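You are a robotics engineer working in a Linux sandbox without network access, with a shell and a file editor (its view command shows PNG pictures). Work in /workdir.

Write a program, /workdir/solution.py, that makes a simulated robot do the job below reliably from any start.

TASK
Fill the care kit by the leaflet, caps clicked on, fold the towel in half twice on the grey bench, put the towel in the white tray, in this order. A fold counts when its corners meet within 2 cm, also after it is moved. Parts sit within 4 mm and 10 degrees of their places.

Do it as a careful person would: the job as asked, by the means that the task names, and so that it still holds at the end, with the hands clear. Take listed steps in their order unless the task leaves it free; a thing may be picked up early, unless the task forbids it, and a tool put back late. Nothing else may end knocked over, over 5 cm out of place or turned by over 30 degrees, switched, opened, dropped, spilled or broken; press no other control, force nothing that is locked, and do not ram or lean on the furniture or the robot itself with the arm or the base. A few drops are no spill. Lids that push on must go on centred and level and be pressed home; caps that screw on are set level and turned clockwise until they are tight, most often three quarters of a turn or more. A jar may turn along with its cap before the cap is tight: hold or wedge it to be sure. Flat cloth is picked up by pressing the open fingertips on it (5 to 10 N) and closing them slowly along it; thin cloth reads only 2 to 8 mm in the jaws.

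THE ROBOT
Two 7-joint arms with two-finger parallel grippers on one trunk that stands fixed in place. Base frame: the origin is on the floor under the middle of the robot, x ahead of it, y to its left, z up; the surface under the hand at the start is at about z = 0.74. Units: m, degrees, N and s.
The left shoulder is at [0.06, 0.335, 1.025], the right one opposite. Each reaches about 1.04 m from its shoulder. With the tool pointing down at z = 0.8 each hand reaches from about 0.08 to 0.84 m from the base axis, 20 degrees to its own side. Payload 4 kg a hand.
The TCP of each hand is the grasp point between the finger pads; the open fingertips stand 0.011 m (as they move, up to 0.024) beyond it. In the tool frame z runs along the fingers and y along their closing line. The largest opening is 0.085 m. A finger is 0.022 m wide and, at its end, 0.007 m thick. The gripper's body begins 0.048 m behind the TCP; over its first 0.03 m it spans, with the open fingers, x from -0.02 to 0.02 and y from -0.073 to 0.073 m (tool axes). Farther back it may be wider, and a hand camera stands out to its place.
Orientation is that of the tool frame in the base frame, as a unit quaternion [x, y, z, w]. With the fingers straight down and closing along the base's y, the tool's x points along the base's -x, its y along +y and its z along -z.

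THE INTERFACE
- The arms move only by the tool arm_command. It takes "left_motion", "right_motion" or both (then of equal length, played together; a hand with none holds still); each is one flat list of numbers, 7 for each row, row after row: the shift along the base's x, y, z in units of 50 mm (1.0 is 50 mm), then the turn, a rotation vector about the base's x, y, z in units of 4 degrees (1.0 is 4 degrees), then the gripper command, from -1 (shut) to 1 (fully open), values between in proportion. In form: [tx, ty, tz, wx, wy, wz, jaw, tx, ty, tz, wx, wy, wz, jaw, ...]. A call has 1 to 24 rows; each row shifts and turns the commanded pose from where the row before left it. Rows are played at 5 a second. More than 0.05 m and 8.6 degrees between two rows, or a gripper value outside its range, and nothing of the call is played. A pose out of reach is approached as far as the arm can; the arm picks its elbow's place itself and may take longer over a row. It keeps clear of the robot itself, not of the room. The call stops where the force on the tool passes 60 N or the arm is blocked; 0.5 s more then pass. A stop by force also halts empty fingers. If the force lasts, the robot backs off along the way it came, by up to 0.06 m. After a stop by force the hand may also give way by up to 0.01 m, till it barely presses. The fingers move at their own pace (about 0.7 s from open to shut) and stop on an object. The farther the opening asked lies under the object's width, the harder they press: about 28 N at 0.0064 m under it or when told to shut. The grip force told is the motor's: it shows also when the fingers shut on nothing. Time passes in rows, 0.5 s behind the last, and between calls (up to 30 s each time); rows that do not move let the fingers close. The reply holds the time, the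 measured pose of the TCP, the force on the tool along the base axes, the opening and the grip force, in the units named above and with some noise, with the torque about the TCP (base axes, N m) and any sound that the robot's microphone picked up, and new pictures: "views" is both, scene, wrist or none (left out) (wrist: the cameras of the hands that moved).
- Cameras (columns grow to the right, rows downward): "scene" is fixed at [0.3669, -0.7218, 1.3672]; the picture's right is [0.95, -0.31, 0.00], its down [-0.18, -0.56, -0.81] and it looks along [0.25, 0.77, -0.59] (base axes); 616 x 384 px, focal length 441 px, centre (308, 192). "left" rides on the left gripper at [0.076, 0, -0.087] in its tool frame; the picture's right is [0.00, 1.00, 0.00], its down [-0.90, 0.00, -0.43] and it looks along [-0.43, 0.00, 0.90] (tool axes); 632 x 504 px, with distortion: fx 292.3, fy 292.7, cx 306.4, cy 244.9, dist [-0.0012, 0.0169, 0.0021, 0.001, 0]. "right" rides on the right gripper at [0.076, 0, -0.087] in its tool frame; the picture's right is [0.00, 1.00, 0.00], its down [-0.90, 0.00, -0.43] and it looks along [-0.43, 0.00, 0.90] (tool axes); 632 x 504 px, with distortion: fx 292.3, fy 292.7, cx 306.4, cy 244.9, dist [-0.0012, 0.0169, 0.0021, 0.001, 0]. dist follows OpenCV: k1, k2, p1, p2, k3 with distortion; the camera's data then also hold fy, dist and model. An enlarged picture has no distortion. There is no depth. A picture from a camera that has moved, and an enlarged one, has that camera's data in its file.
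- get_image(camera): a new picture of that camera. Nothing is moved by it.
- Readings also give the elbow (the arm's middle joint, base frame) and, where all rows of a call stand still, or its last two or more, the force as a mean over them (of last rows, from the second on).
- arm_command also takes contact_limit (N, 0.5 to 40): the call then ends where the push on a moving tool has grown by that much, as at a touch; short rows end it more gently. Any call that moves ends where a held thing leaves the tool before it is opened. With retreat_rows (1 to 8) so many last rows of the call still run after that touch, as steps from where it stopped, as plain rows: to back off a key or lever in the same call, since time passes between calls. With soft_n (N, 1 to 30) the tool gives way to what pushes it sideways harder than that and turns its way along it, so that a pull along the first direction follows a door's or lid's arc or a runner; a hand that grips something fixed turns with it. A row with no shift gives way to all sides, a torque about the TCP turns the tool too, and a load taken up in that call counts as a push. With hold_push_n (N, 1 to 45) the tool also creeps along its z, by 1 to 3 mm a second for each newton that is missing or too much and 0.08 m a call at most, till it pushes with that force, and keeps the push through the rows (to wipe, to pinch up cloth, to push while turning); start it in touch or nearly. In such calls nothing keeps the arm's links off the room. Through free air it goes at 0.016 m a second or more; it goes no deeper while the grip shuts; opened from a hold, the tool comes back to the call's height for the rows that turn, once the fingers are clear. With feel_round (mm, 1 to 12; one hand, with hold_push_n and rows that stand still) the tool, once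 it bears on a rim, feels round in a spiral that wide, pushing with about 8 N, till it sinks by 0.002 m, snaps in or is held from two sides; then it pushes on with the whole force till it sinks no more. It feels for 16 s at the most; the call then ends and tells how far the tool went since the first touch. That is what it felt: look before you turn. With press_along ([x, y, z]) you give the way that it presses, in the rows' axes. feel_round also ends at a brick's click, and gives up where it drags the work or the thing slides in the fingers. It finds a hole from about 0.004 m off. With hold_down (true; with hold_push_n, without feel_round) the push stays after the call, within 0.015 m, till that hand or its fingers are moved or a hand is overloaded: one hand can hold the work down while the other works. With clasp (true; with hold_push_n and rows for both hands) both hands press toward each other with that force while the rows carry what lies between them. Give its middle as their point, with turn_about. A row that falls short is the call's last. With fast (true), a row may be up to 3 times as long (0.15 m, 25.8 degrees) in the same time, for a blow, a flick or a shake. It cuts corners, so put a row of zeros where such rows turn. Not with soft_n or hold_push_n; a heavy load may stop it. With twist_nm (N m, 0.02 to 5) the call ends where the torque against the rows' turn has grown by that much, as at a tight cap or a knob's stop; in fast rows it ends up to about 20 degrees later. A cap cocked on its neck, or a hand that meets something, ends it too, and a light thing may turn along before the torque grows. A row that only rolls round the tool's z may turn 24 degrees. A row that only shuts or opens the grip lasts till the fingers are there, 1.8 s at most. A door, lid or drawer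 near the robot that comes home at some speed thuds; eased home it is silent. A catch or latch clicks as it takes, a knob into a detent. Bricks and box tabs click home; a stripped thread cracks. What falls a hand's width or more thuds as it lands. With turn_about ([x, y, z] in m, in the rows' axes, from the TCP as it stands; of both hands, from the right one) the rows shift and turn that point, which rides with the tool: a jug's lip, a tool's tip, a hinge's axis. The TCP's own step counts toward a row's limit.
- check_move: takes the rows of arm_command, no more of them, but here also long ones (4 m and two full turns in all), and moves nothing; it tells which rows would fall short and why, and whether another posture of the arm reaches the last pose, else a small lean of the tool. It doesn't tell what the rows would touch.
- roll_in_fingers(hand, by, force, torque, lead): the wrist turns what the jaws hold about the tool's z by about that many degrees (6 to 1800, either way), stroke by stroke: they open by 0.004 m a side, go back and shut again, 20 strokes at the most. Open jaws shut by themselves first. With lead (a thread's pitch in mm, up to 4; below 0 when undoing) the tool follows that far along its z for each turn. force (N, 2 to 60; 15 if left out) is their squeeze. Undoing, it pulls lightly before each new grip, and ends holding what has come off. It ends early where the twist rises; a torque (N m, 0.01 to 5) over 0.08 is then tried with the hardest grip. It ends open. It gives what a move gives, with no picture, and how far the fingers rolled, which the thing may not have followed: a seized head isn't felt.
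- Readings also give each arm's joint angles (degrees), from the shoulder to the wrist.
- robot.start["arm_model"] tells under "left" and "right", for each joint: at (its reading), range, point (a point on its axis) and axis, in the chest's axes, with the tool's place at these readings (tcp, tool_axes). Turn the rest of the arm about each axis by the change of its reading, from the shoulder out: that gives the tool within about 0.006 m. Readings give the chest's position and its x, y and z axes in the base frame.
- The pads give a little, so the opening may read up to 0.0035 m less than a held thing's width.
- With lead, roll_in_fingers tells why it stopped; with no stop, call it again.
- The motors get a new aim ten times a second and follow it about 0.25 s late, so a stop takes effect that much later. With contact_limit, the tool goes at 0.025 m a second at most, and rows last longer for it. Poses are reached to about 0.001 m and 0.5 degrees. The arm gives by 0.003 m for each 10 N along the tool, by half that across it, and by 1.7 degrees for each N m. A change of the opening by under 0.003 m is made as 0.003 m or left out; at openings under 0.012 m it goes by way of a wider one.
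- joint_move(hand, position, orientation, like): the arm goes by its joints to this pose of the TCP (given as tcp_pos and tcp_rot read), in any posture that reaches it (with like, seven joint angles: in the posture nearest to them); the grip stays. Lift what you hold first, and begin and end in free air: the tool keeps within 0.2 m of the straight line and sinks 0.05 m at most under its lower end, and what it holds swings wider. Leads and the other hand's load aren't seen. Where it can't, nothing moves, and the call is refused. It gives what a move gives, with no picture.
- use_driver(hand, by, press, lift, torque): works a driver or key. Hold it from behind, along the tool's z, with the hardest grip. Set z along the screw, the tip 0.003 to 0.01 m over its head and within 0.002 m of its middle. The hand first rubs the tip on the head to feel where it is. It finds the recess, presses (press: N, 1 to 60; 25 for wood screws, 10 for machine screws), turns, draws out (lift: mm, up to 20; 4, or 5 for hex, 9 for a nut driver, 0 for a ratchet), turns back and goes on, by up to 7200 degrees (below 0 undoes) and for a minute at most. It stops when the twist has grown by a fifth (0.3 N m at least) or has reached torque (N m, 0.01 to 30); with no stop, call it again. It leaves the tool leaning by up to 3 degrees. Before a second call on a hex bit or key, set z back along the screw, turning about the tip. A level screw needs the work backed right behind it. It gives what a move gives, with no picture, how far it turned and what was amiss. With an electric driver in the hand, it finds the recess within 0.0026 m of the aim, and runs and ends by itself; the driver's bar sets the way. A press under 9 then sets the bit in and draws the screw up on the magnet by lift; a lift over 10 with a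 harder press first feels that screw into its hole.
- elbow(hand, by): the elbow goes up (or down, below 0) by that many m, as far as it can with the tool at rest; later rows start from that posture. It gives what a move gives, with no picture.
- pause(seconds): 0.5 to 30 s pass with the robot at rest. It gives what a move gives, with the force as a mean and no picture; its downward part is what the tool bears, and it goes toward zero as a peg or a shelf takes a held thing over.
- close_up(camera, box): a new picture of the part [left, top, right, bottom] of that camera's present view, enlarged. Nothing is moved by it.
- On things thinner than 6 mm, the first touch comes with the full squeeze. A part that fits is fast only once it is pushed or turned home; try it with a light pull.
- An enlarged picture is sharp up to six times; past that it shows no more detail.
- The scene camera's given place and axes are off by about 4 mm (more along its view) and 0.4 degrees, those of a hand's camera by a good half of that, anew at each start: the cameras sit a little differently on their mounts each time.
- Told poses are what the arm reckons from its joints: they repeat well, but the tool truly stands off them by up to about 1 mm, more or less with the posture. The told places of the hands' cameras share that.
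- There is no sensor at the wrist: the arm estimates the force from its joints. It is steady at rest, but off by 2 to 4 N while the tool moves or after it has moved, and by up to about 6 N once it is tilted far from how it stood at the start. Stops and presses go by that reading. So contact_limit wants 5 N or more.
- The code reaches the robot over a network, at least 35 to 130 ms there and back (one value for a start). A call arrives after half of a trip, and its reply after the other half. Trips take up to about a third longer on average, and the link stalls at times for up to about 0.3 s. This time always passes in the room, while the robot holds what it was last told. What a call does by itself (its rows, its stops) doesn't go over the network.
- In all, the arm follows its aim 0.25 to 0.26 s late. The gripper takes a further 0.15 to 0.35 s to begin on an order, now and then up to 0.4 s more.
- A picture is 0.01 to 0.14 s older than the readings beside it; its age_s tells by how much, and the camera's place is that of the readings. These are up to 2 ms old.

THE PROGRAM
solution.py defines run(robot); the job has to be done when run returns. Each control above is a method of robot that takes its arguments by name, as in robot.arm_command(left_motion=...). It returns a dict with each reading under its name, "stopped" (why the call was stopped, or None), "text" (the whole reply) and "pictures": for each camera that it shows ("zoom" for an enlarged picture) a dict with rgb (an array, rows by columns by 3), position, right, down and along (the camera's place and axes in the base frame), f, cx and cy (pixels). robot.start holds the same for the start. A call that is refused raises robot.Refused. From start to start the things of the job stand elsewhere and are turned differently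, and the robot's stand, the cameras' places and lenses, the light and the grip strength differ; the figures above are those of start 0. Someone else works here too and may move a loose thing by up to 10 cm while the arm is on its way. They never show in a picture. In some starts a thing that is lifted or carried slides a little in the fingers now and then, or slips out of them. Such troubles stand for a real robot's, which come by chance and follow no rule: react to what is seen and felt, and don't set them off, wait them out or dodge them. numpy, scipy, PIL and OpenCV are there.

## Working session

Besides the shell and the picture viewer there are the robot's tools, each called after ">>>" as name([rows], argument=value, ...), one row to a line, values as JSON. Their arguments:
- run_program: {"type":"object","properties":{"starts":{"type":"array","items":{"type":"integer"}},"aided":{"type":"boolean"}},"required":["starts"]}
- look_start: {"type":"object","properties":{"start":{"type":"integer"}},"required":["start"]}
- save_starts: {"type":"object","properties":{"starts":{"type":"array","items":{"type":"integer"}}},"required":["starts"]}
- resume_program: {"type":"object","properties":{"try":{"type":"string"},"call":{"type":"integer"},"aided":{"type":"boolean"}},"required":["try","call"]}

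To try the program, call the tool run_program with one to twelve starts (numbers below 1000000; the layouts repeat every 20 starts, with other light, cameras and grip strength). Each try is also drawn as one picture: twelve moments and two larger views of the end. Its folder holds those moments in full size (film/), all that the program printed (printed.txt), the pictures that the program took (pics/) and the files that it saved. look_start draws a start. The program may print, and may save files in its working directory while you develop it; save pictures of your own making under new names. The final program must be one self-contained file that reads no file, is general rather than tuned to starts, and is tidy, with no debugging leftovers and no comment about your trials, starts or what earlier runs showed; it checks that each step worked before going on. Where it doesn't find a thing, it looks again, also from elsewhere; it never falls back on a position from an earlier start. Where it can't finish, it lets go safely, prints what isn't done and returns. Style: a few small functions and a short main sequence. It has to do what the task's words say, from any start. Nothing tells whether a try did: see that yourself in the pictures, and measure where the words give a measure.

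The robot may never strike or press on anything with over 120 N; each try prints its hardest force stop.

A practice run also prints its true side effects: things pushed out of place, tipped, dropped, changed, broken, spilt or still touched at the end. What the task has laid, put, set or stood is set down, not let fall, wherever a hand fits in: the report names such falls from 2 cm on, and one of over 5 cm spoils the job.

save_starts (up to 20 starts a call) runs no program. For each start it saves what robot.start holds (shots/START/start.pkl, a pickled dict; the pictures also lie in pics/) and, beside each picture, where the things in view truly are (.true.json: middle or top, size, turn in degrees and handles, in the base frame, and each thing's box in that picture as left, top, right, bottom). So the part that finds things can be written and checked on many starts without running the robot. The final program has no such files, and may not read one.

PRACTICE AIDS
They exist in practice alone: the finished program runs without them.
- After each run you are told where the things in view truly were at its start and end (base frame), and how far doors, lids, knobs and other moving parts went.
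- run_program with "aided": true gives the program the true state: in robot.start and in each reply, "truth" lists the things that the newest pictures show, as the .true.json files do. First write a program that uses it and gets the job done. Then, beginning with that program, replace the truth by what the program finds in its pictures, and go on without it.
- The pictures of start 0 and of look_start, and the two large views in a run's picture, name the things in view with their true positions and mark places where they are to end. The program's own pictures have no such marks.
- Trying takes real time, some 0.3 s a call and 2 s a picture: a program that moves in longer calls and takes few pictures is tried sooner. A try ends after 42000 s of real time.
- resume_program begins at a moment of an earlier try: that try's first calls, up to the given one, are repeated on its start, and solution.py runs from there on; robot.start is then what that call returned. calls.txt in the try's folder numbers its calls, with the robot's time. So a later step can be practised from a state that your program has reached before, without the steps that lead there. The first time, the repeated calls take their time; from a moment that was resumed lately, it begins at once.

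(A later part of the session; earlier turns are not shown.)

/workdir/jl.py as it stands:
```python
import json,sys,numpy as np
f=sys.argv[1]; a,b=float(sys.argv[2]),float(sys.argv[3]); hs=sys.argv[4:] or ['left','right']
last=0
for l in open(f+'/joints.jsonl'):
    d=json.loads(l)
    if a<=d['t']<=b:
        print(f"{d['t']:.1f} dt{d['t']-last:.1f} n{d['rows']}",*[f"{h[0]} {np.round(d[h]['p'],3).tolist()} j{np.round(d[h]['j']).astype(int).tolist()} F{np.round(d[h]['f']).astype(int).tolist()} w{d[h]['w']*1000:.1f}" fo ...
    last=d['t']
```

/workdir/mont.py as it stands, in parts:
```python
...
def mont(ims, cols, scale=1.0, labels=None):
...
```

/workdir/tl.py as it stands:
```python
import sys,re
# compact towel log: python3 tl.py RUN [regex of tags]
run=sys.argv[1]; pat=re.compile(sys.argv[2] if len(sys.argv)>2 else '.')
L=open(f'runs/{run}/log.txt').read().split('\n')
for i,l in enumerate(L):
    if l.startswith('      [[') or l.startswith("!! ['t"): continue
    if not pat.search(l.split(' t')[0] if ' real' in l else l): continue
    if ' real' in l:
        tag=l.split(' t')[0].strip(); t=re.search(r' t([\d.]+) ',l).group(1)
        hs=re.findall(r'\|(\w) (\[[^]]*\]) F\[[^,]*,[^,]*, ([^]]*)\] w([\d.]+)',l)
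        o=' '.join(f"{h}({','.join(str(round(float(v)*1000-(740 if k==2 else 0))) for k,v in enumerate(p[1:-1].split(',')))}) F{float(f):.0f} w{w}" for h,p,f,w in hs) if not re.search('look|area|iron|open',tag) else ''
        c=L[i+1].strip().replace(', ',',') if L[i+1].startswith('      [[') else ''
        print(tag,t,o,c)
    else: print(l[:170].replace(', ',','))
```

```bash
cd /workdir && for s in 1 3 7; do echo == $s; python3 tl.py 044_start$s . | cut -c1-200 | grep -v '^option' ; done; ls runs/044_start1/pics | head -50; cat mont.py
```

```text
== 1
CYCLE {'inward': 0.035,'gap': 0.044,'lean': 35.0} 80 55
look area 0.0231 6.4  [[596,22,2],[560,118,1],[413,60,2],[461,-16,1]] 0.29 0.838
[([413.0,-30.0],98,0.2),([595.0,-4.0],120,0.08),([625.0,33.0],80,0.54),([557.0,150.0],64,0.1),([439.0,128.0],94,0.52),([384.0,45.0],111,0.3)]
   corner left [([557.0,152.0],68,0.18)]
   corner right [([628.0,39.0],87,0.68)]
down 14.1 l(545,135,25) F10 w45.2 r(606,28,25) F6 w44.4 [[602,24,1],[562,115,1],[413,60,2],[461,-16,1]] 0.29 0.825
shut 17.1 l(528,125,28) F9 w8.3 r(590,17,29) F5 w6.8 [[580,15,1],[551,112,1],[413,60,2],[460,-18,1]] 0.26 0.823
lifted 22.2 l(333,183,325) F0 w8.3 r(332,64,326) F-2 w3.2 [[330,63,286],[364,157,287],[327,195,45],[371,12,104]] 0.12 1.063
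span 0.184
drawn 35.6 l(575,251,80) F1 w8.3 r(575,61,80) F-1 w3.2 [[577,52,42],[590,232,25],[327,260,2],[399,-21,1]] 0.75 0.817
open 41.8  [[648,29,1],[588,231,1],[335,267,2],[393,-19,1]] 0.86 0.765
look area 0.0727 45.6  [[648,29,1],[588,231,1],[335,267,2],[393,-19,1]] 0.86 0.765
[([389.0,-21.0],84,0.85),([643.0,33.0],97,0.69),([333.0,267.0],91,0.98)]
down 52.0 l(398,224,13) F6 w84.3 r(479,-251,281) F-1 w85.2 [[648,29,1],[588,231,1],[335,267,2],[393,-19,1]] 0.86 0.765
slid 54.7 l(388,332,13) F7 w84.3 r(479,-251,280) F-2 w85.2 [[619,81,1],[578,257,1],[336,383,-8],[332,91,1]] 0.88 0.763
   corner left [([332.0,88.0],86,0.94)]
down 63.5 l(380,129,16) F10 w84.3 r(360,18,133) F-1 w46.4 [[619,81,1],[578,257,1],[337,384,-8],[332,92,1]] 0.88 0.763
arched 67.9 l(361,137,25) F5 w44.0 r(359,77,40) F1 w46.4 [[580,55,1],[568,247,1],[330,381,-1],[335,94,1]] 0.85 0.758
under 69.3 l(361,137,25) F5 w44.0 r(359,110,39) F-1 w46.4 [[580,55,1],[568,247,1],[330,381,-1],[341,105,1]] 0.85 0.759
gripped 75.4 l(381,130,16) F5 w86.0 r(359,92,29) F-2 w2.0 [[596,63,1],[568,247,1],[332,381,0],[341,103,4]] 0.86 0.762
   corner left [([332.0,381.0],89,0.97)]
under 87.1 l(359,358,42) F-2 w55.3 r(359,106,38) F-2 w2.0 [[596,63,1],[568,247,1],[335,376,25],[346,119,8]] 0.86 0.768
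gripped 91.0 l(360,380,30) F-1 w2.0 r(359,106,38) F-1 w2.0 [[596,63,1],[569,247,1],[336,379,28],[346,119,8]] 0.86 0.768
lifted 95.0 l(335,326,331) F-2 w2.0 r(335,46,330) F-1 w2.0 [[349,22,72],[340,304,59],[332,311,349],[320,76,329]] 0.18 1.089
span 0.259
drawn 106.1 l(594,336,68) F1 w2.0 r(594,37,68) F-2 w2.0 [[365,19,1],[354,306,1],[591,321,86],[579,67,67]] 0.86 0.826
arc 108.9 l(486,336,127) F-1 w2.0 r(485,37,128) F-1 w2.0 [[365,19,1],[354,306,1],[478,322,144],[466,66,122]] 0.5 0.884
   corner left []
   corner right [([372.0,15.0],79,0.73)]
   near err [[-20.0,32.0],[7.0,-4.0]]
arc 112.4 l(386,312,54) F-1 w2.0 r(397,17,54) F-2 w2.0 [[350,16,1],[364,301,1],[363,308,54],[378,29,29]] 0.5 0.794
   corner left [([359.0,293.0],85,0.14)]
   corner right [([352.0,17.0],57,0.03)]
   near err [[-5.0,-8.0],[2.0,1.0]]
landed 114.4 l(393,305,28) F3 w2.0 r(377,10,28) F1 w2.0 [[343,16,1],[370,302,1],[370,304,26],[360,21,4]] 0.52 0.766
off 118.8 l(394,334,117) F-1 w17.7 r(376,-19,118) F-1 w18.0 [[343,16,1],[371,305,1],[359,309,10],[352,16,3]] 0.54 0.757
FOLD1 121.7 l(350,188,352) F-0 w84.8 r(480,-251,280) F-2 w85.2 [[343,16,1],[371,305,1],[359,309,10],[352,16,3]] 0.54 0.757
down 127.7 l(415,253,13) F8 w85.7 r(480,-251,280) F0 w85.2 [[343,16,1],[371,305,1],[359,310,6],[352,16,3]] 0.53 0.757
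slid 130.1 l(418,332,13) F6 w85.7 r(480,-251,280) F0 w85.2 [[356,90,1],[373,375,-11],[360,386,1],[365,91,3]] 0.52 0.757
overhang 133.3 l(427,186,352) F-0 w84.8 r(478,-544,279) F-2 w85.2 [[356,90,1],[372,373,-14],[359,386,-5],[365,91,3]] 0.53 0.757
quad [[360.0,381.0],[359.0,92.0],[502.0,390.0],[499.0,86.0]]
under 142.3 l(397,360,40) F0 w56.8 r(480,-544,279) F-1 w85.2 [[356,90,1],[374,378,13],[358,383,17],[365,91,3]] 0.53 0.764
gripped 146.2 l(398,381,28) F-0 w2.4 r(480,-544,279) F-1 w85.2 [[355,93,1],[375,377,23],[359,382,26],[364,95,3]] 0.53 0.769
over 151.8 l(396,94,32) F2 w2.7 r(480,-544,279) F-1 w85.2 [[355,98,1],[373,98,28],[358,90,28],[359,98,3]] 0.26 0.771
off 155.8 l(395,65,120) F2 w17.7 r(480,-544,279) F-1 w85.2 [[355,97,1],[370,92,19],[356,77,1],[355,97,3]] 0.28 0.768
FOLD2 158.0 l(370,164,352) F-0 w85.2 r(478,-243,279) F-2 w85.2 [[355,97,1],[370,92,19],[356,77,1],[355,97,3]] 0.28 0.768
quad [[342.0,229.0],[355.0,78.0],[503.0,222.0],[480.0,69.0]]
== 3
CYCLE {'inward': 0.035,'gap': 0.038,'lean': 35.0} 60 45
look area 0.0236 6.6  [[701,18,1],[673,116,1],[528,81,1],[565,-4,1]] 0.29 0.83
[([521.0,-17.0],100,0.43),([738.0,23.0],82,0.65),([702.0,136.0],47,0.0),([581.0,135.0],122,0.03),([556.0,123.0],123,0.02),([484.0,48.0],95,0.91)]
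   corner right []
!! fell short {'left': [0.681,0.124,0.789,287.048,0.926,-8.348,0.044],'right': [0.717,0.005,0.786,107.048,-17.106,50.455,0.044]}
  MOVED care kit leaflet [0.873,-0.231,0.873] [0.88,-0.231,0.873] -78.0 -80.0 0 t 16.6 tcp [0.7133,0.0049,0.7957]
!! fell short {'left': [0.681,0.124,0.76,287.048,0.926,-8.348,0.044],'right': [0.717,0.005,0.757,107.048,-17.106,50.455,0.044]}
down 16.6 l(681,124,47) F1 w46.0 r(713,5,56) F1 w43.9 [[703,18,2],[672,116,1],[528,81,1],[565,-4,1]] 0.29 0.823
  MOVED care kit leaflet [0.88,-0.231,0.873] [0.883,-0.23,0.873] -80.0 -80.0 0 t 18.5 tcp [0.712,0.0048,0.7866]
!! fell short {'left': [0.659,0.118,0.76,287.048,0.926,-8.348,0.0],'right': [0.697,-0.003,0.757,107.048,-17.106,50.455,0.0]}
shut 21.1 l(661,116,27) F16 w2.9 r(697,-3,26) F14 w7.2 [[677,29,11],[665,103,1],[528,82,1],[564,-5,1]] 0.25 0.811
lifted 26.7 l(431,73,320) F-2 w2.9 r(432,-31,325) F1 w3.6 [[431,-25,282],[450,68,279],[460,76,47],[485,-60,106]] 0.13 1.059
span 0.149
drawn 38.8 l(625,118,79) F-0 w2.9 r(624,-33,79) F1 w3.6 [[610,-22,22],[633,125,32],[388,148,2],[453,-109,1]] 0.65 0.817
open 44.5  [[641,-43,4],[644,131,1],[392,147,2],[453,-110,1]] 0.73 0.777
look area 0.0631 48.2  [[641,-43,4],[644,131,1],[392,147,2],[453,-110,1]] 0.73 0.777
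[([455.0,-110.0],93,0.41),([656.0,-60.0],115,0.06),([664.0,-27.0],114,0.09),([677.0,127.0],119,0.11),([393.0,150.0],91,0.99)]
down 53.4 l(456,104,12) F8 w84.4 r(480,-293,281) F0 w85.2 [[641,-43,4],[644,131,1],[392,147,2],[453,-110,1]] 0.73 0.777
slid 56.4 l(448,231,12) F4 w84.4 r(480,-293,281) F0 w85.2 [[638,-11,4],[640,222,1],[392,283,2],[389,14,1]] 0.89 0.759
   corner left [([389.0,16.0],89,0.88)]
down 68.6 l(452,32,17) F8 w84.4 r(385,-58,132) F1 w46.0 [[638,-11,4],[640,223,1],[392,284,2],[388,13,1]] 0.89 0.759
arched 73.0 l(436,48,25) F4 w37.6 r(409,-6,40) F0 w46.0 [[631,-39,1],[637,218,1],[387,279,2],[406,7,6]] 0.88 0.768
under 74.4 l(436,48,25) F4 w37.6 r(423,26,39) F0 w46.0 [[631,-39,1],[637,218,1],[387,279,2],[418,24,12]] 0.87 0.772
gripped 81.2 l(454,32,16) F6 w85.2 r(416,10,30) F2 w1.9 [[634,-39,1],[637,218,1],[389,285,2],[399,19,15]] 0.9 0.767
   corner left [([390.0,288.0],90,0.98)]
!! stopped in row 8 (left hand): the arm was blocked (hand on something outside); the commanded pose is now the measured one {'left': [0.418,0.258,0.781,180.0,0.0,-4
under 93.8 l(420,298,8) F0 w55.6 r(416,23,38) F0 w1.9 [[635,-39,1],[637,218,1],[389,285,2],[399,32,23]] 0.89 0.775
gripped 97.9 l(422,320,16) F36 w9.2 r(415,23,38) F-0 w1.9 [[634,-23,1],[636,230,1],[390,313,4],[398,33,23]] 0.88 0.775
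lifted 102.1 l(435,223,333) F-2 w1.6 r(434,-51,334) F1 w1.9 [[431,-67,67],[416,189,77],[420,195,345],[414,-38,336]] 0.21 1.085
span 0.253
drawn 112.7 l(644,230,72) F-3 w1.6 r(644,-58,72) F1 w1.9 [[429,-76,4],[427,208,4],[628,203,83],[624,-44,74]] 0.77 0.823
arc 115.5 l(535,231,130) F-1 w1.6 r(535,-58,130) F1 w1.9 [[429,-76,4],[427,208,5],[512,208,138],[515,-47,129]] 0.51 0.878
   corner left []
   corner right [([428.0,-79.0],73,0.41)]
   near err [[-43.0,27.0],[-1.0,-3.0]]
arc 118.6 l(459,211,54) F-1 w1.6 r(461,-78,55) F0 w1.9 [[413,-79,4],[436,205,5],[430,199,47],[440,-75,41]] 0.5 0.793
   corner left [([422.0,189.0],93,0.02)]
   corner right [([416.0,-78.0],26,0.0)]
   near err [[-14.0,-16.0],[3.0,1.0]]
landed 120.9 l(464,204,28) F-1 w1.6 r(441,-83,28) F1 w1.9 [[404,-79,4],[440,206,1],[434,198,18],[422,-79,12]] 0.51 0.765
off 125.4 l(466,233,117) F-3 w17.5 r(438,-111,118) F1 w17.5 [[400,-65,4],[442,220,1],[431,218,15],[418,-67,2]] 0.51 0.757
FOLD1 128.4 l(399,88,352) F-1 w85.2 r(480,-294,280) F0 w85.2 [[400,-65,4],[442,220,1],[431,218,15],[418,-67,2]] 0.51 0.757
down 134.6 l(486,158,13) F6 w85.2 r(480,-294,280) F0 w85.2 [[400,-65,4],[442,220,1],[431,217,14],[418,-67,2]] 0.51 0.757
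slid 136.9 l(493,232,13) F6 w85.2 r(480,-294,280) F0 w85.2 [[430,2,5],[442,289,1],[432,285,15],[449,2,2]] 0.51 0.757
overhang 140.2 l(502,86,352) F-2 w85.2 r(479,-543,279) F1 w85.2 [[430,2,5],[442,290,1],[432,286,15],[449,2,2]] 0.51 0.757
quad [[433.0,290.0],[433.0,4.0],[574.0,313.0],[577.0,4.0]]
!! stopped in row 8 (left hand): the arm was blocked (hand on something outside); the commanded pose is now the measured one {'left': [0.468,0.258,0.781,180.0,0.0,-4
under 151.9 l(473,298,12) F-1 w55.6 r(479,-543,279) F1 w85.2 [[430,2,5],[442,290,1],[432,286,15],[449,2,2]] 0.51 0.757
gripped 156.0 l(475,322,18) F32 w4.8 r(479,-543,279) F0 w85.2 [[422,32,4],[446,325,1],[432,315,10],[441,31,2]] 0.51 0.757
over 163.4 l(468,-32,33) F1 w2.4 r(479,-543,279) F-1 w85.2 [[422,39,5],[434,-21,31],[429,-37,13],[435,32,1]] 0.29 0.771
off 167.7 l(468,-60,123) F-1 w18.4 r(479,-543,279) F-1 w85.2 [[422,39,4],[430,-33,13],[424,-40,1],[435,32,1]] 0.3 0.765
FOLD2 170.9 l(442,70,353) F-2 w85.2 r(479,-300,279) F-0 w85.2 [[422,39,4],[430,-33,13],[424,-40,1],[435,32,1]] 0.3 0.765
quad [[420.0,136.0],[426.0,-41.0],[573.0,135.0],[525.0,-48.0]]
== 7
CYCLE {'inward': 0.035,'gap': 0.034,'lean': 35.0} 80 55
look area 0.0221 6.4  [[637,-41,5],[622,64,1],[468,40,2],[494,-46,1]] 0.28 0.841
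[([451.0,-50.0],98,0.38),([668.0,-32.0],80,0.66),([633.0,57.0],124,0.0),([634.0,90.0],54,0.0),([528.0,96.0],107,0.03),([501.0,90.0],112,0.04),([42
   corner right [([668.0,-23.0],74,0.25)]
down 14.6 l(613,75,24) F6 w44.0 r(643,-26,24) F5 w44.3 [[648,-34,3],[621,65,1],[468,40,2],[494,-46,1]] 0.29 0.804
shut 21.8 l(593,71,27) F7 w3.1 r(624,-33,26) F6 w3.1 [[626,-45,1],[608,61,9],[467,41,2],[490,-47,1]] 0.25 0.801
lifted 26.6 l(480,68,327) F0 w3.1 r(481,-32,325) F0 w3.1 [[480,-44,299],[499,53,307],[515,86,55],[433,-58,100]] 0.13 1.069
span 0.181
drawn 40.0 l(675,145,79) F-0 w3.1 r(675,-36,80) F-0 w3.1 [[674,-53,57],[695,133,58],[447,197,2],[469,-90,1]] 0.68 0.817
open 45.4  [[697,-53,12],[699,140,1],[444,198,1],[469,-92,1]] 0.79 0.768
look area 0.0659 49.0  [[697,-53,12],[699,140,1],[444,198,1],[469,-92,1]] 0.79 0.768
[([469.0,-92.0],85,0.91),([720.0,-58.0],114,0.18),([716.0,143.0],108,0.35),([446.0,199.0],83,0.39)]
down 54.2 l(503,146,13) F9 w84.3 r(479,-294,281) F0 w83.7 [[697,-53,12],[699,140,1],[445,198,2],[469,-92,1]] 0.79 0.768
slid 56.5 l(502,230,13) F6 w84.0 r(479,-294,281) F-0 w83.7 [[685,7,7],[708,189,1],[446,283,-5],[444,1,1]] 0.82 0.762
   corner left [([443.0,-2.0],84,0.86)]
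down 65.6 l(497,38,16) F10 w84.0 r(470,-72,133) F-2 w45.9 [[685,8,7],[708,190,1],[448,284,-16],[444,0,1]] 0.83 0.762
arched 70.2 l(472,46,26) F9 w32.9 r(470,-14,41) F-1 w45.9 [[655,-36,1],[690,182,1],[446,287,-19],[448,1,1]] 0.79 0.76
under 71.6 l(472,46,26) F9 w32.9 r(469,20,39) F-1 w45.9 [[655,-36,1],[690,182,1],[446,287,-19],[456,11,1]] 0.78 0.76
gripped 78.4 l(495,40,16) F9 w85.9 r(470,2,30) F-2 w1.5 [[666,-19,6],[691,184,1],[446,286,-10],[464,14,1]] 0.78 0.762
   corner left [([446.0,287.0],88,0.9)]
under 90.6 l(472,258,40) F2 w53.9 r(470,16,38) F-2 w1.5 [[667,-20,6],[691,184,1],[447,282,20],[464,42,8]] 0.78 0.77
gripped 94.4 l(472,280,28) F2 w1.5 r(470,16,38) F-2 w1.5 [[666,-20,6],[691,184,1],[446,284,29],[464,42,8]] 0.78 0.77
lifted 99.2 l(484,220,329) F1 w1.5 r(483,-48,330) F-3 w1.5 [[470,-58,59],[480,209,63],[481,209,352],[471,-21,305]] 0.18 1.092
span 0.246
drawn 110.6 l(693,230,68) F1 w1.5 r(695,-57,70) F-2 w1.5 [[481,-74,9],[460,210,1],[699,218,88],[684,-29,46]] 0.77 0.828
arc 114.2 l(584,229,127) F1 w1.5 r(586,-57,129) F-2 w1.5 [[483,-74,9],[457,209,1],[585,218,148],[576,-32,103]] 0.5 0.888
   corner left [([460.0,211.0],122,0.06)]
   corner right [([476.0,-69.0],80,0.6)]
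   near err [[3.0,2.0],[-7.0,5.0]]
arc 117.9 l(489,211,54) F2 w1.5 r(515,-71,56) F-1 w1.5 [[481,-74,9],[459,209,1],[465,205,61],[513,-50,24]] 0.5 0.801
   corner left [([463.0,210.0],75,0.0)]
   corner right [([470.0,-75.0],66,0.14)]
   near err [[4.0,1.0],[-11.0,-1.0]]
landed 119.8 l(486,210,28) F2 w1.5 r(510,-72,30) F-2 w1.5 [[479,-74,4],[458,214,1],[462,206,34],[507,-44,2]] 0.51 0.774
off 129.3 l(484,238,118) F-1 w17.7 r(512,-101,119) F-2 w17.7 [[479,-74,4],[458,216,1],[451,215,1],[506,-45,2]] 0.52 0.761
FOLD1 132.1 l(448,87,352) F1 w85.3 r(480,-296,282) F-1 w85.3 [[479,-74,4],[458,216,1],[451,215,1],[506,-45,2]] 0.52 0.761
down 138.4 l(518,165,13) F8 w85.6 r(480,-296,282) F-1 w85.3 [[479,-74,4],[458,216,1],[451,215,1],[506,-45,2]] 0.52 0.761
slid 140.6 l(513,230,13) F7 w85.6 r(480,-296,282) F-1 w85.3 [[457,-9,4],[460,271,-20],[451,283,-9],[486,18,2]] 0.51 0.762
overhang 144.1 l(522,86,351) F0 w85.3 r(481,-553,281) F-0 w85.3 [[456,-8,4],[460,264,-25],[451,283,-14],[486,20,2]] 0.5 0.762
quad [[454.0,275.0],[458.0,-5.0],[598.0,267.0],[597.0,-4.0]]
under 154.2 l(490,260,39) F1 w54.2 r(481,-552,281) F0 w85.3 [[456,-8,4],[461,269,3],[454,282,17],[486,20,2]] 0.51 0.768
gripped 158.2 l(491,282,28) F2 w3.7 r(481,-552,281) F0 w85.3 [[453,2,4],[464,273,3],[456,290,15],[482,29,2]] 0.5 0.766
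over 163.6 l(494,-8,32) F-1 w3.1 r(481,-552,281) F-0 w85.3 [[452,4,2],[467,15,18],[460,3,38],[480,36,2]] 0.24 0.781
off 167.8 l(495,-36,120) F1 w18.0 r(481,-552,281) F0 w85.3 [[452,3,3],[466,4,22],[459,-31,5],[480,36,3]] 0.26 0.774
FOLD2 170.2 l(467,67,351) F-0 w85.3 r(481,-318,281) F-1 w85.3 [[452,3,3],[466,4,22],[459,-31,5],[480,36,3]] 0.26 0.774
quad [[439.0,128.0],[459.0,-28.0],[595.0,133.0],[595.0,10.0]]
000_left.json
000_left.png
000_right.json
000_right.png
000_scene.json
000_scene.png
001_left.json
001_left.png
001_right.json
001_right.png
003_left.json
003_left.png
003_right.json
003_right.png
006_left.json
006_left.png
006_right.json
006_right.png
025_left.json
025_left.png
025_right.json
025_right.png
034_left.json
034_left.png
040_right.json
040_right.png
042_right.json
042_right.png
046_right.json
046_right.png
049_left.json
049_left.png
053_left.json
053_left.png
056_left.json
056_left.png
064_left.json
064_left.png
064_right.json
064_right.png
066_left.json
066_left.png
066_right.json
066_right.png
071_left.json
071_left.png
071_right.json
071_right.png
072_zoom.json
072_zoom.png
import cv2, numpy as np, sys
def mont(ims, cols, scale=1.0, labels=None):
    ims=[cv2.resize(i,None,fx=scale,fy=scale,interpolation=cv2.INTER_AREA if scale<1 else cv2.INTER_CUBIC) for i in ims]
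    h=max(i.shape[0] for i in ims); w=max(i.shape[1] for i in ims)
    rows=(len(ims)+cols-1)//cols
    out=np.zeros((rows*h,cols*w,3),np.uint8)
    for k,i in enumerate(ims):
        if i.ndim==2: i=cv2.cvtColor(i,cv2.COLOR_GRAY2BGR)
        r,c=divmod(k,cols)
        out[r*h:r*h+i.shape[0],c*w:c*w+i.shape[1]]=i
        if labels: cv2.putText(out,str(labels[k]),(c*w+4,r*h+16),0,0.55,(0,0,255),2)
    return out
if __name__=='__main__':
    out=sys.argv[1]; cols=int(sys.argv[2]); sc=float(sys.argv[3]); fs=sys.argv[4:]
    cv2.imwrite(out,mont([cv2.imread(f) for f in fs],cols,sc,[f.split('/')[-1][:-4] for f in fs]))
```

```bash
cd /workdir && python3 mont.py viz/a.png 4 0.62 runs/044_start1/pics/{040,042,046}_right.png runs/044_start1/pics/056_left.png runs/044_start1/pics/{064_left,064_right,066_left,066_right,071_left,071_right}.png runs/044_start1/pics/07[2-5]_zoom.png; ls runs/044_start3 runs/044_start3/film; python3 jl.py 044_start3 82 99
```

```text
runs/044_start3:
calls.txt
film
film.png
joints.jsonl
log.txt
pics
printed.txt
snap_00.pkl
snap_01.pkl
snap_02.pkl
solution.py

runs/044_start3/film:
00_0s.png
01_12s.png
02_30s.png
03_43s.png
04_53s.png
05_66s.png
06_83s.png
07_97s.png
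08_110s.png
09_125s.png
10_155s.png
11_171s.pngTraceback (most recent call last):
  File "/workdir/jl.py", line 4, in <module>
    for l in open(f+'/joints.jsonl'):
             ~~~~^^^^^^^^^^^^^^^^^^^
FileNotFoundError: [Errno 2] No such file or directory: '044_start3/joints.jsonl'
```

View /workdir/viz/a.png

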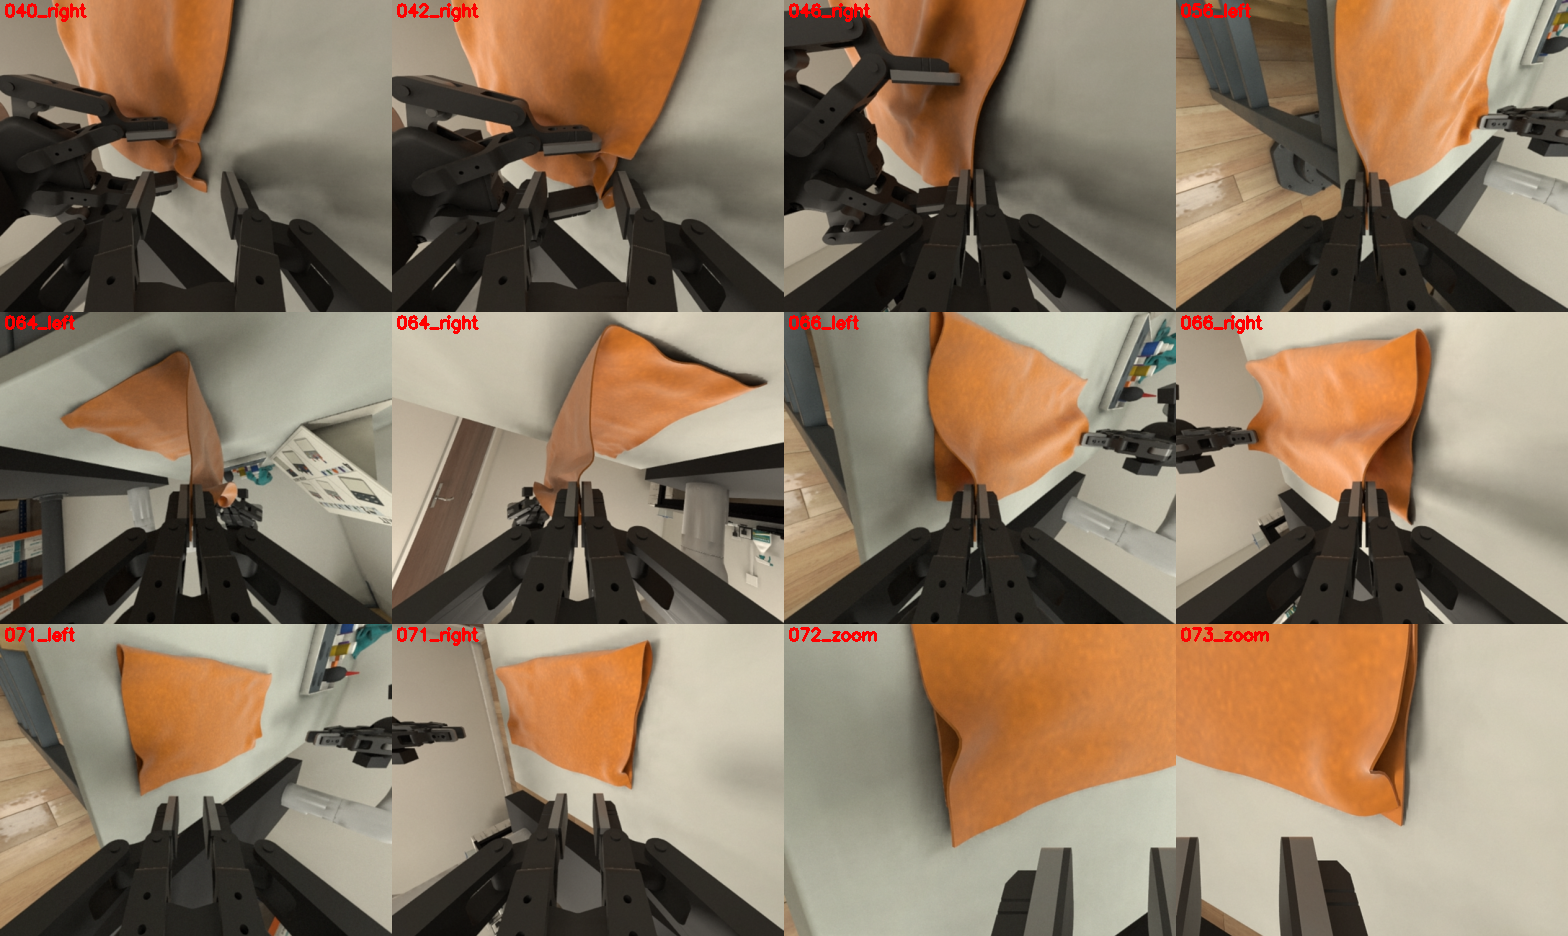

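```bash
cd /workdir && python3 jl.py runs/044_start3 82 99; ls runs/044_start3/pics | grep png | tr '\n' ' '; python3 mont.py viz/a.png 3 0.8 runs/044_start3/pics/001_left.png runs/044_start3/pics/04[6-9]_left.png runs/044_start3/pics/05[0-6]_left.png runs/044_start3/film/07_97s.png
```

```text
82.0 dt0.8 n1 l [0.463, 0.054, 0.786] j[23, 49, 14, 98, -55, 59, -37] F[-1, 2, -1] w85.2 
83.2 dt1.2 n3 l [0.463, 0.114, 0.846] j[19, 42, 19, 99, -49, 67, -37] F[0, 0, -1] w85.2 r [0.416, 0.023, 0.778] j[23, 48, -11, 133, -153, 41, 100] F[0, 0, 1] w1.9 
85.6 dt2.4 n9 l [0.413, 0.214, 0.892] j[50, 24, 43, 115, -21, 49, -85] F[0, 2, -1] w85.2 
89.7 dt4.1 n17 l [0.418, 0.321, 0.874] j[-23, 37, 11, 112, -47, 70, 66] F[-1, 1, -1] w55.2 
91.5 dt1.8 n5 l [0.418, 0.299, 0.747] j[-22, 52, 7, 116, -58, 53, 79] F[-7, 30, 8] w59.2 
93.8 dt2.3 n8 l [0.42, 0.298, 0.748] j[-19, 48, 6, 119, -58, 46, 76] F[-1, 3, 0] w55.6 stopped in row 8 (left hand): the arm was blocked (hand on s
96.8 dt3.0 n10 l [0.422, 0.319, 0.755] j[-23, 49, 7, 116, -56, 51, 77] F[-4, 1, 44] w12.4 
97.9 dt1.1 n2 l [0.422, 0.32, 0.756] j[-23, 49, 7, 116, -56, 50, 77] F[-3, 1, 36] w9.2 
000_left.png 000_right.png 000_scene.png 001_left.png 001_right.png 003_left.png 003_right.png 007_left.png 007_right.png 026_left.png 026_right.png 034_left.png 042_right.png 043_right.png 047_right.png 051_left.png 055_left.png 058_left.png 066_left.png 066_right.png 067_left.png 067_right.png 072_left.png 072_right.png 074_zoom.png 075_zoom.png 076_left.png 076_right.png 083_left.png 083_right.png 088_left.png 091_left.png 092_left.png 093_left.png 097_left.png 098_zoom.png 099_left.png 099_right.png [ WARN:0@0.017] global loadsave.cpp:275 findDecoder imread_('runs/044_start3/pics/04[6-9]_left.png'): can't open/read file: check file path/integrity
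Traceback (most recent call last):
  File "/workdir/mont.py", line 15, in <module>
    cv2.imwrite(out,mont([cv2.imread(f) for f in fs],cols,sc,[f.split('/')[-1][:-4] for f in fs]))
                    ~~~~^^^^^^^^^^^^^^^^^^^^^^^^^^^^^^^^^^^^^^^^^^^^^^^^^^^^^^^^^^^^^^^^^^^^^^^^^
  File "/workdir/mont.py", line 3, in mont
    ims=[cv2.resize(i,None,fx=scale,fy=scale,interpolation=cv2.INTER_AREA if scale<1 else cv2.INTER_CUBIC) for i in ims]
         ~~~~~~~~~~^^^^^^^^^^^^^^^^^^^^^^^^^^^^^^^^^^^^^^^^^^^^^^^^^^^^^^^^^^^^^^^^^^^^^^^^^^^^^^^^^^^^^^^
cv2.error: OpenCV(4.12.0) /io/opencv/modules/imgproc/src/resize.cpp:4208: error: (-215:Assertion failed) !ssize.empty() in function 'resize'
```

View /workdir/viz/a.png

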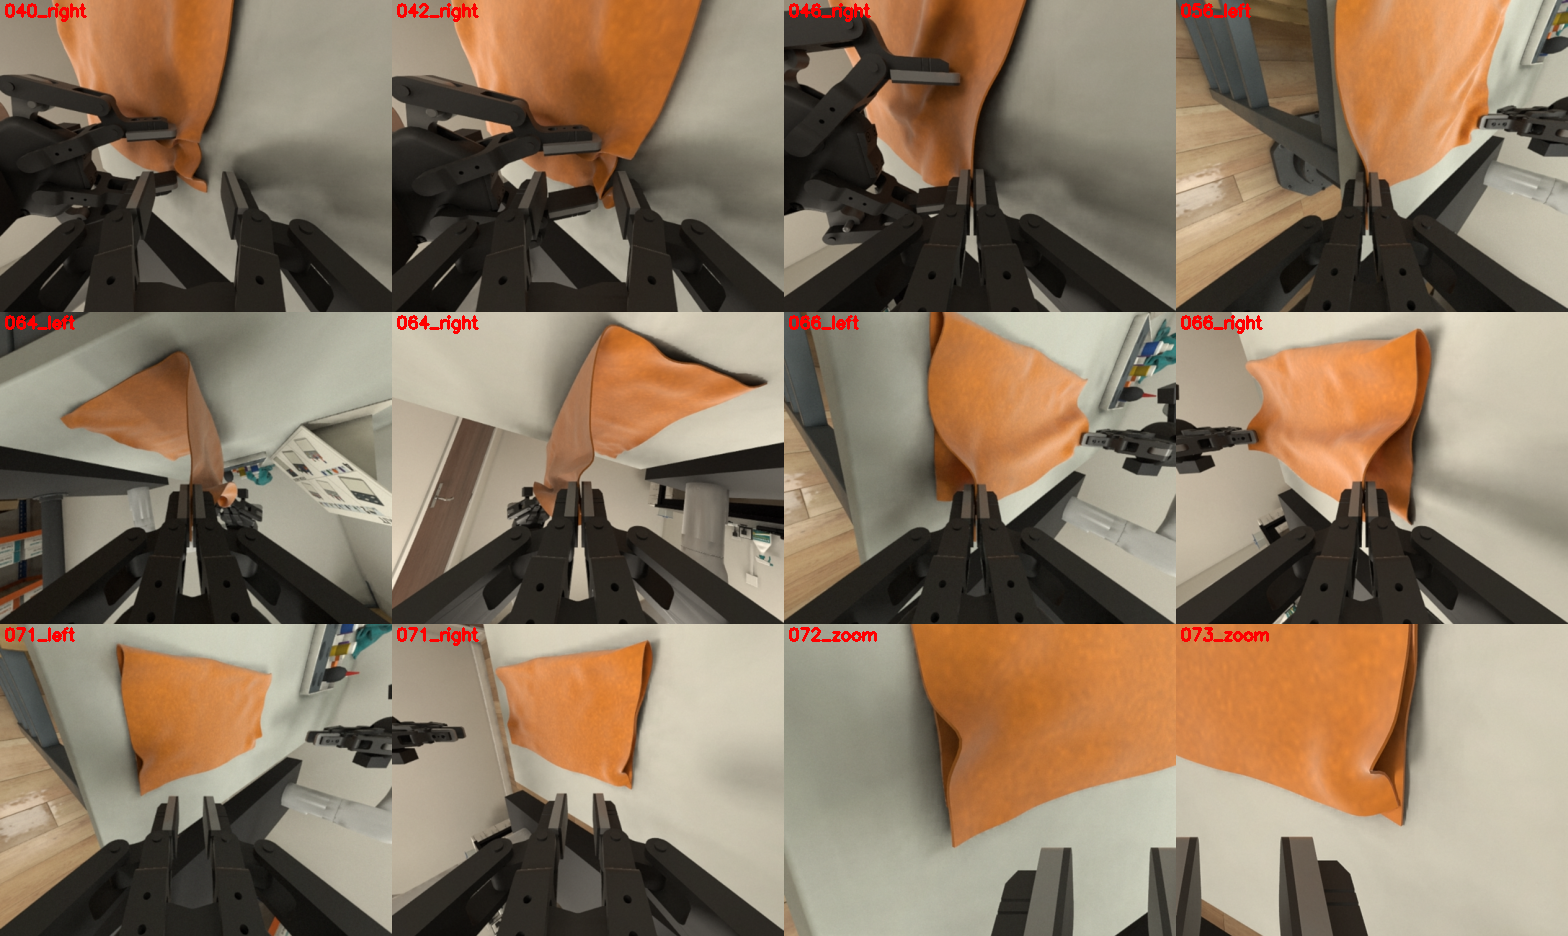

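```bash
cd /workdir && python3 mont.py viz/a.png 3 0.8 runs/044_start3/pics/{001,051,055,058,091}_left.png runs/044_start3/film/07_97s.png; python3 - <<'E'
import json,glob
for s in (3,7,10,11):
    f=glob.glob(f'/workdir/shots/{s}/pics/*scene.true.json')[0]
    d=json.load(open(f))
    for t in d if isinstance(d,list) else d.get('things',d):
        if 'bench' in t['name'] or 'table' in t['name']: print(s,{k:v for k,v in t.items() if k!='box'})
E
```

```text
7 {'name': 'grey bench', 'top': [0.798, -0.386, 0.74], 'size': [1.285, 0.792], 'yaw': 90.0}
10 {'name': 'grey bench', 'top': [0.598, -0.386, 0.74], 'size': [1.285, 0.792], 'yaw': 90.0}
11 {'name': 'grey bench', 'top': [0.598, -0.386, 0.74], 'size': [1.285, 0.792], 'yaw': 90.0}
```

View /workdir/viz/a.png

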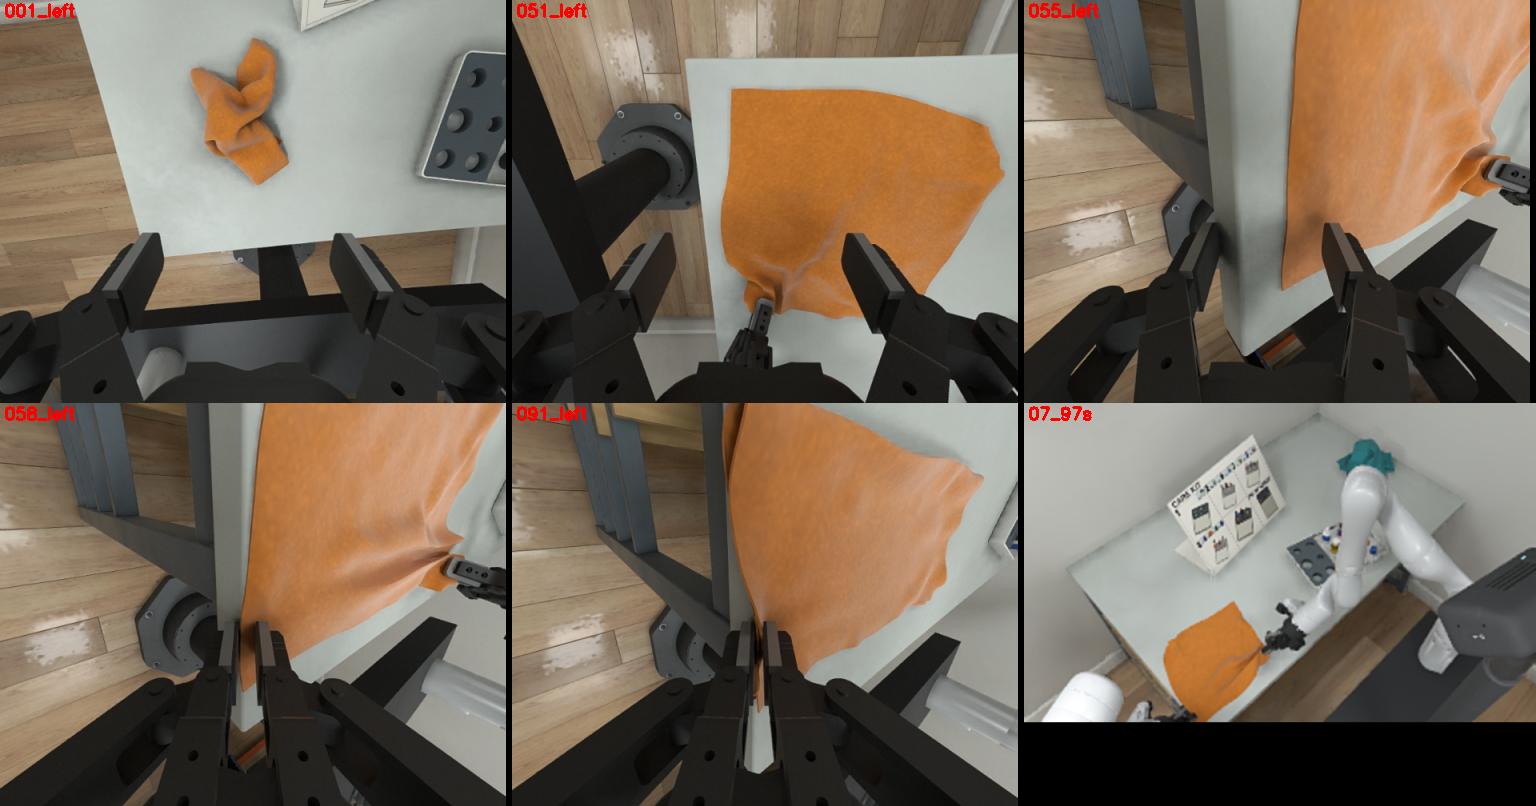

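```bash
cd /workdir && python3 - <<'E'
import cv2,glob,re
from mont import mont
ims=[];lab=[]
for s in (0,1,2,3,5,7,8,10):
    fs=sorted(glob.glob(f'runs/044_start{s}/pics/*_right.png'))
    ls=set(f[-13:-9].strip('/') for f in glob.glob(f'runs/044_start{s}/pics/*_left.png'))
    solo=[f for f in fs if f.split('/')[-1][:3] not in {x[:3] for x in ls} and f.split('/')[-1][:3]+'_' not in ls]
    solo=[f for f in fs if not glob.glob(f.replace('right','left'))][:3]
    for f in solo:
        ims.append(cv2.imread(f)[130:390,170:450]); lab.append(f'{s} '+f.split('/')[-1][:3])
cv2.imwrite('viz/a.png',mont(ims,6,0.95,lab))
E
for s in 0 1 2 3 4 5 6 7 8 9 10 11; do ls -d runs/041_start$s 2>/dev/null; done | head -3; grep -l -i 'straddle\|carried\|TRAY' runs/041*/log.txt; sed -n 1,200p exp_towel5.py | grep -n -i -A25 'def carry\|straddle' | head -60
```

```text
runs/041_start0
runs/041_start1
runs/041_start2
runs/041_start10/log.txt
runs/041_start11/log.txt
runs/041_start13/log.txt
runs/041_start18/log.txt
runs/041_start19/log.txt
runs/041_start7/log.txt
```

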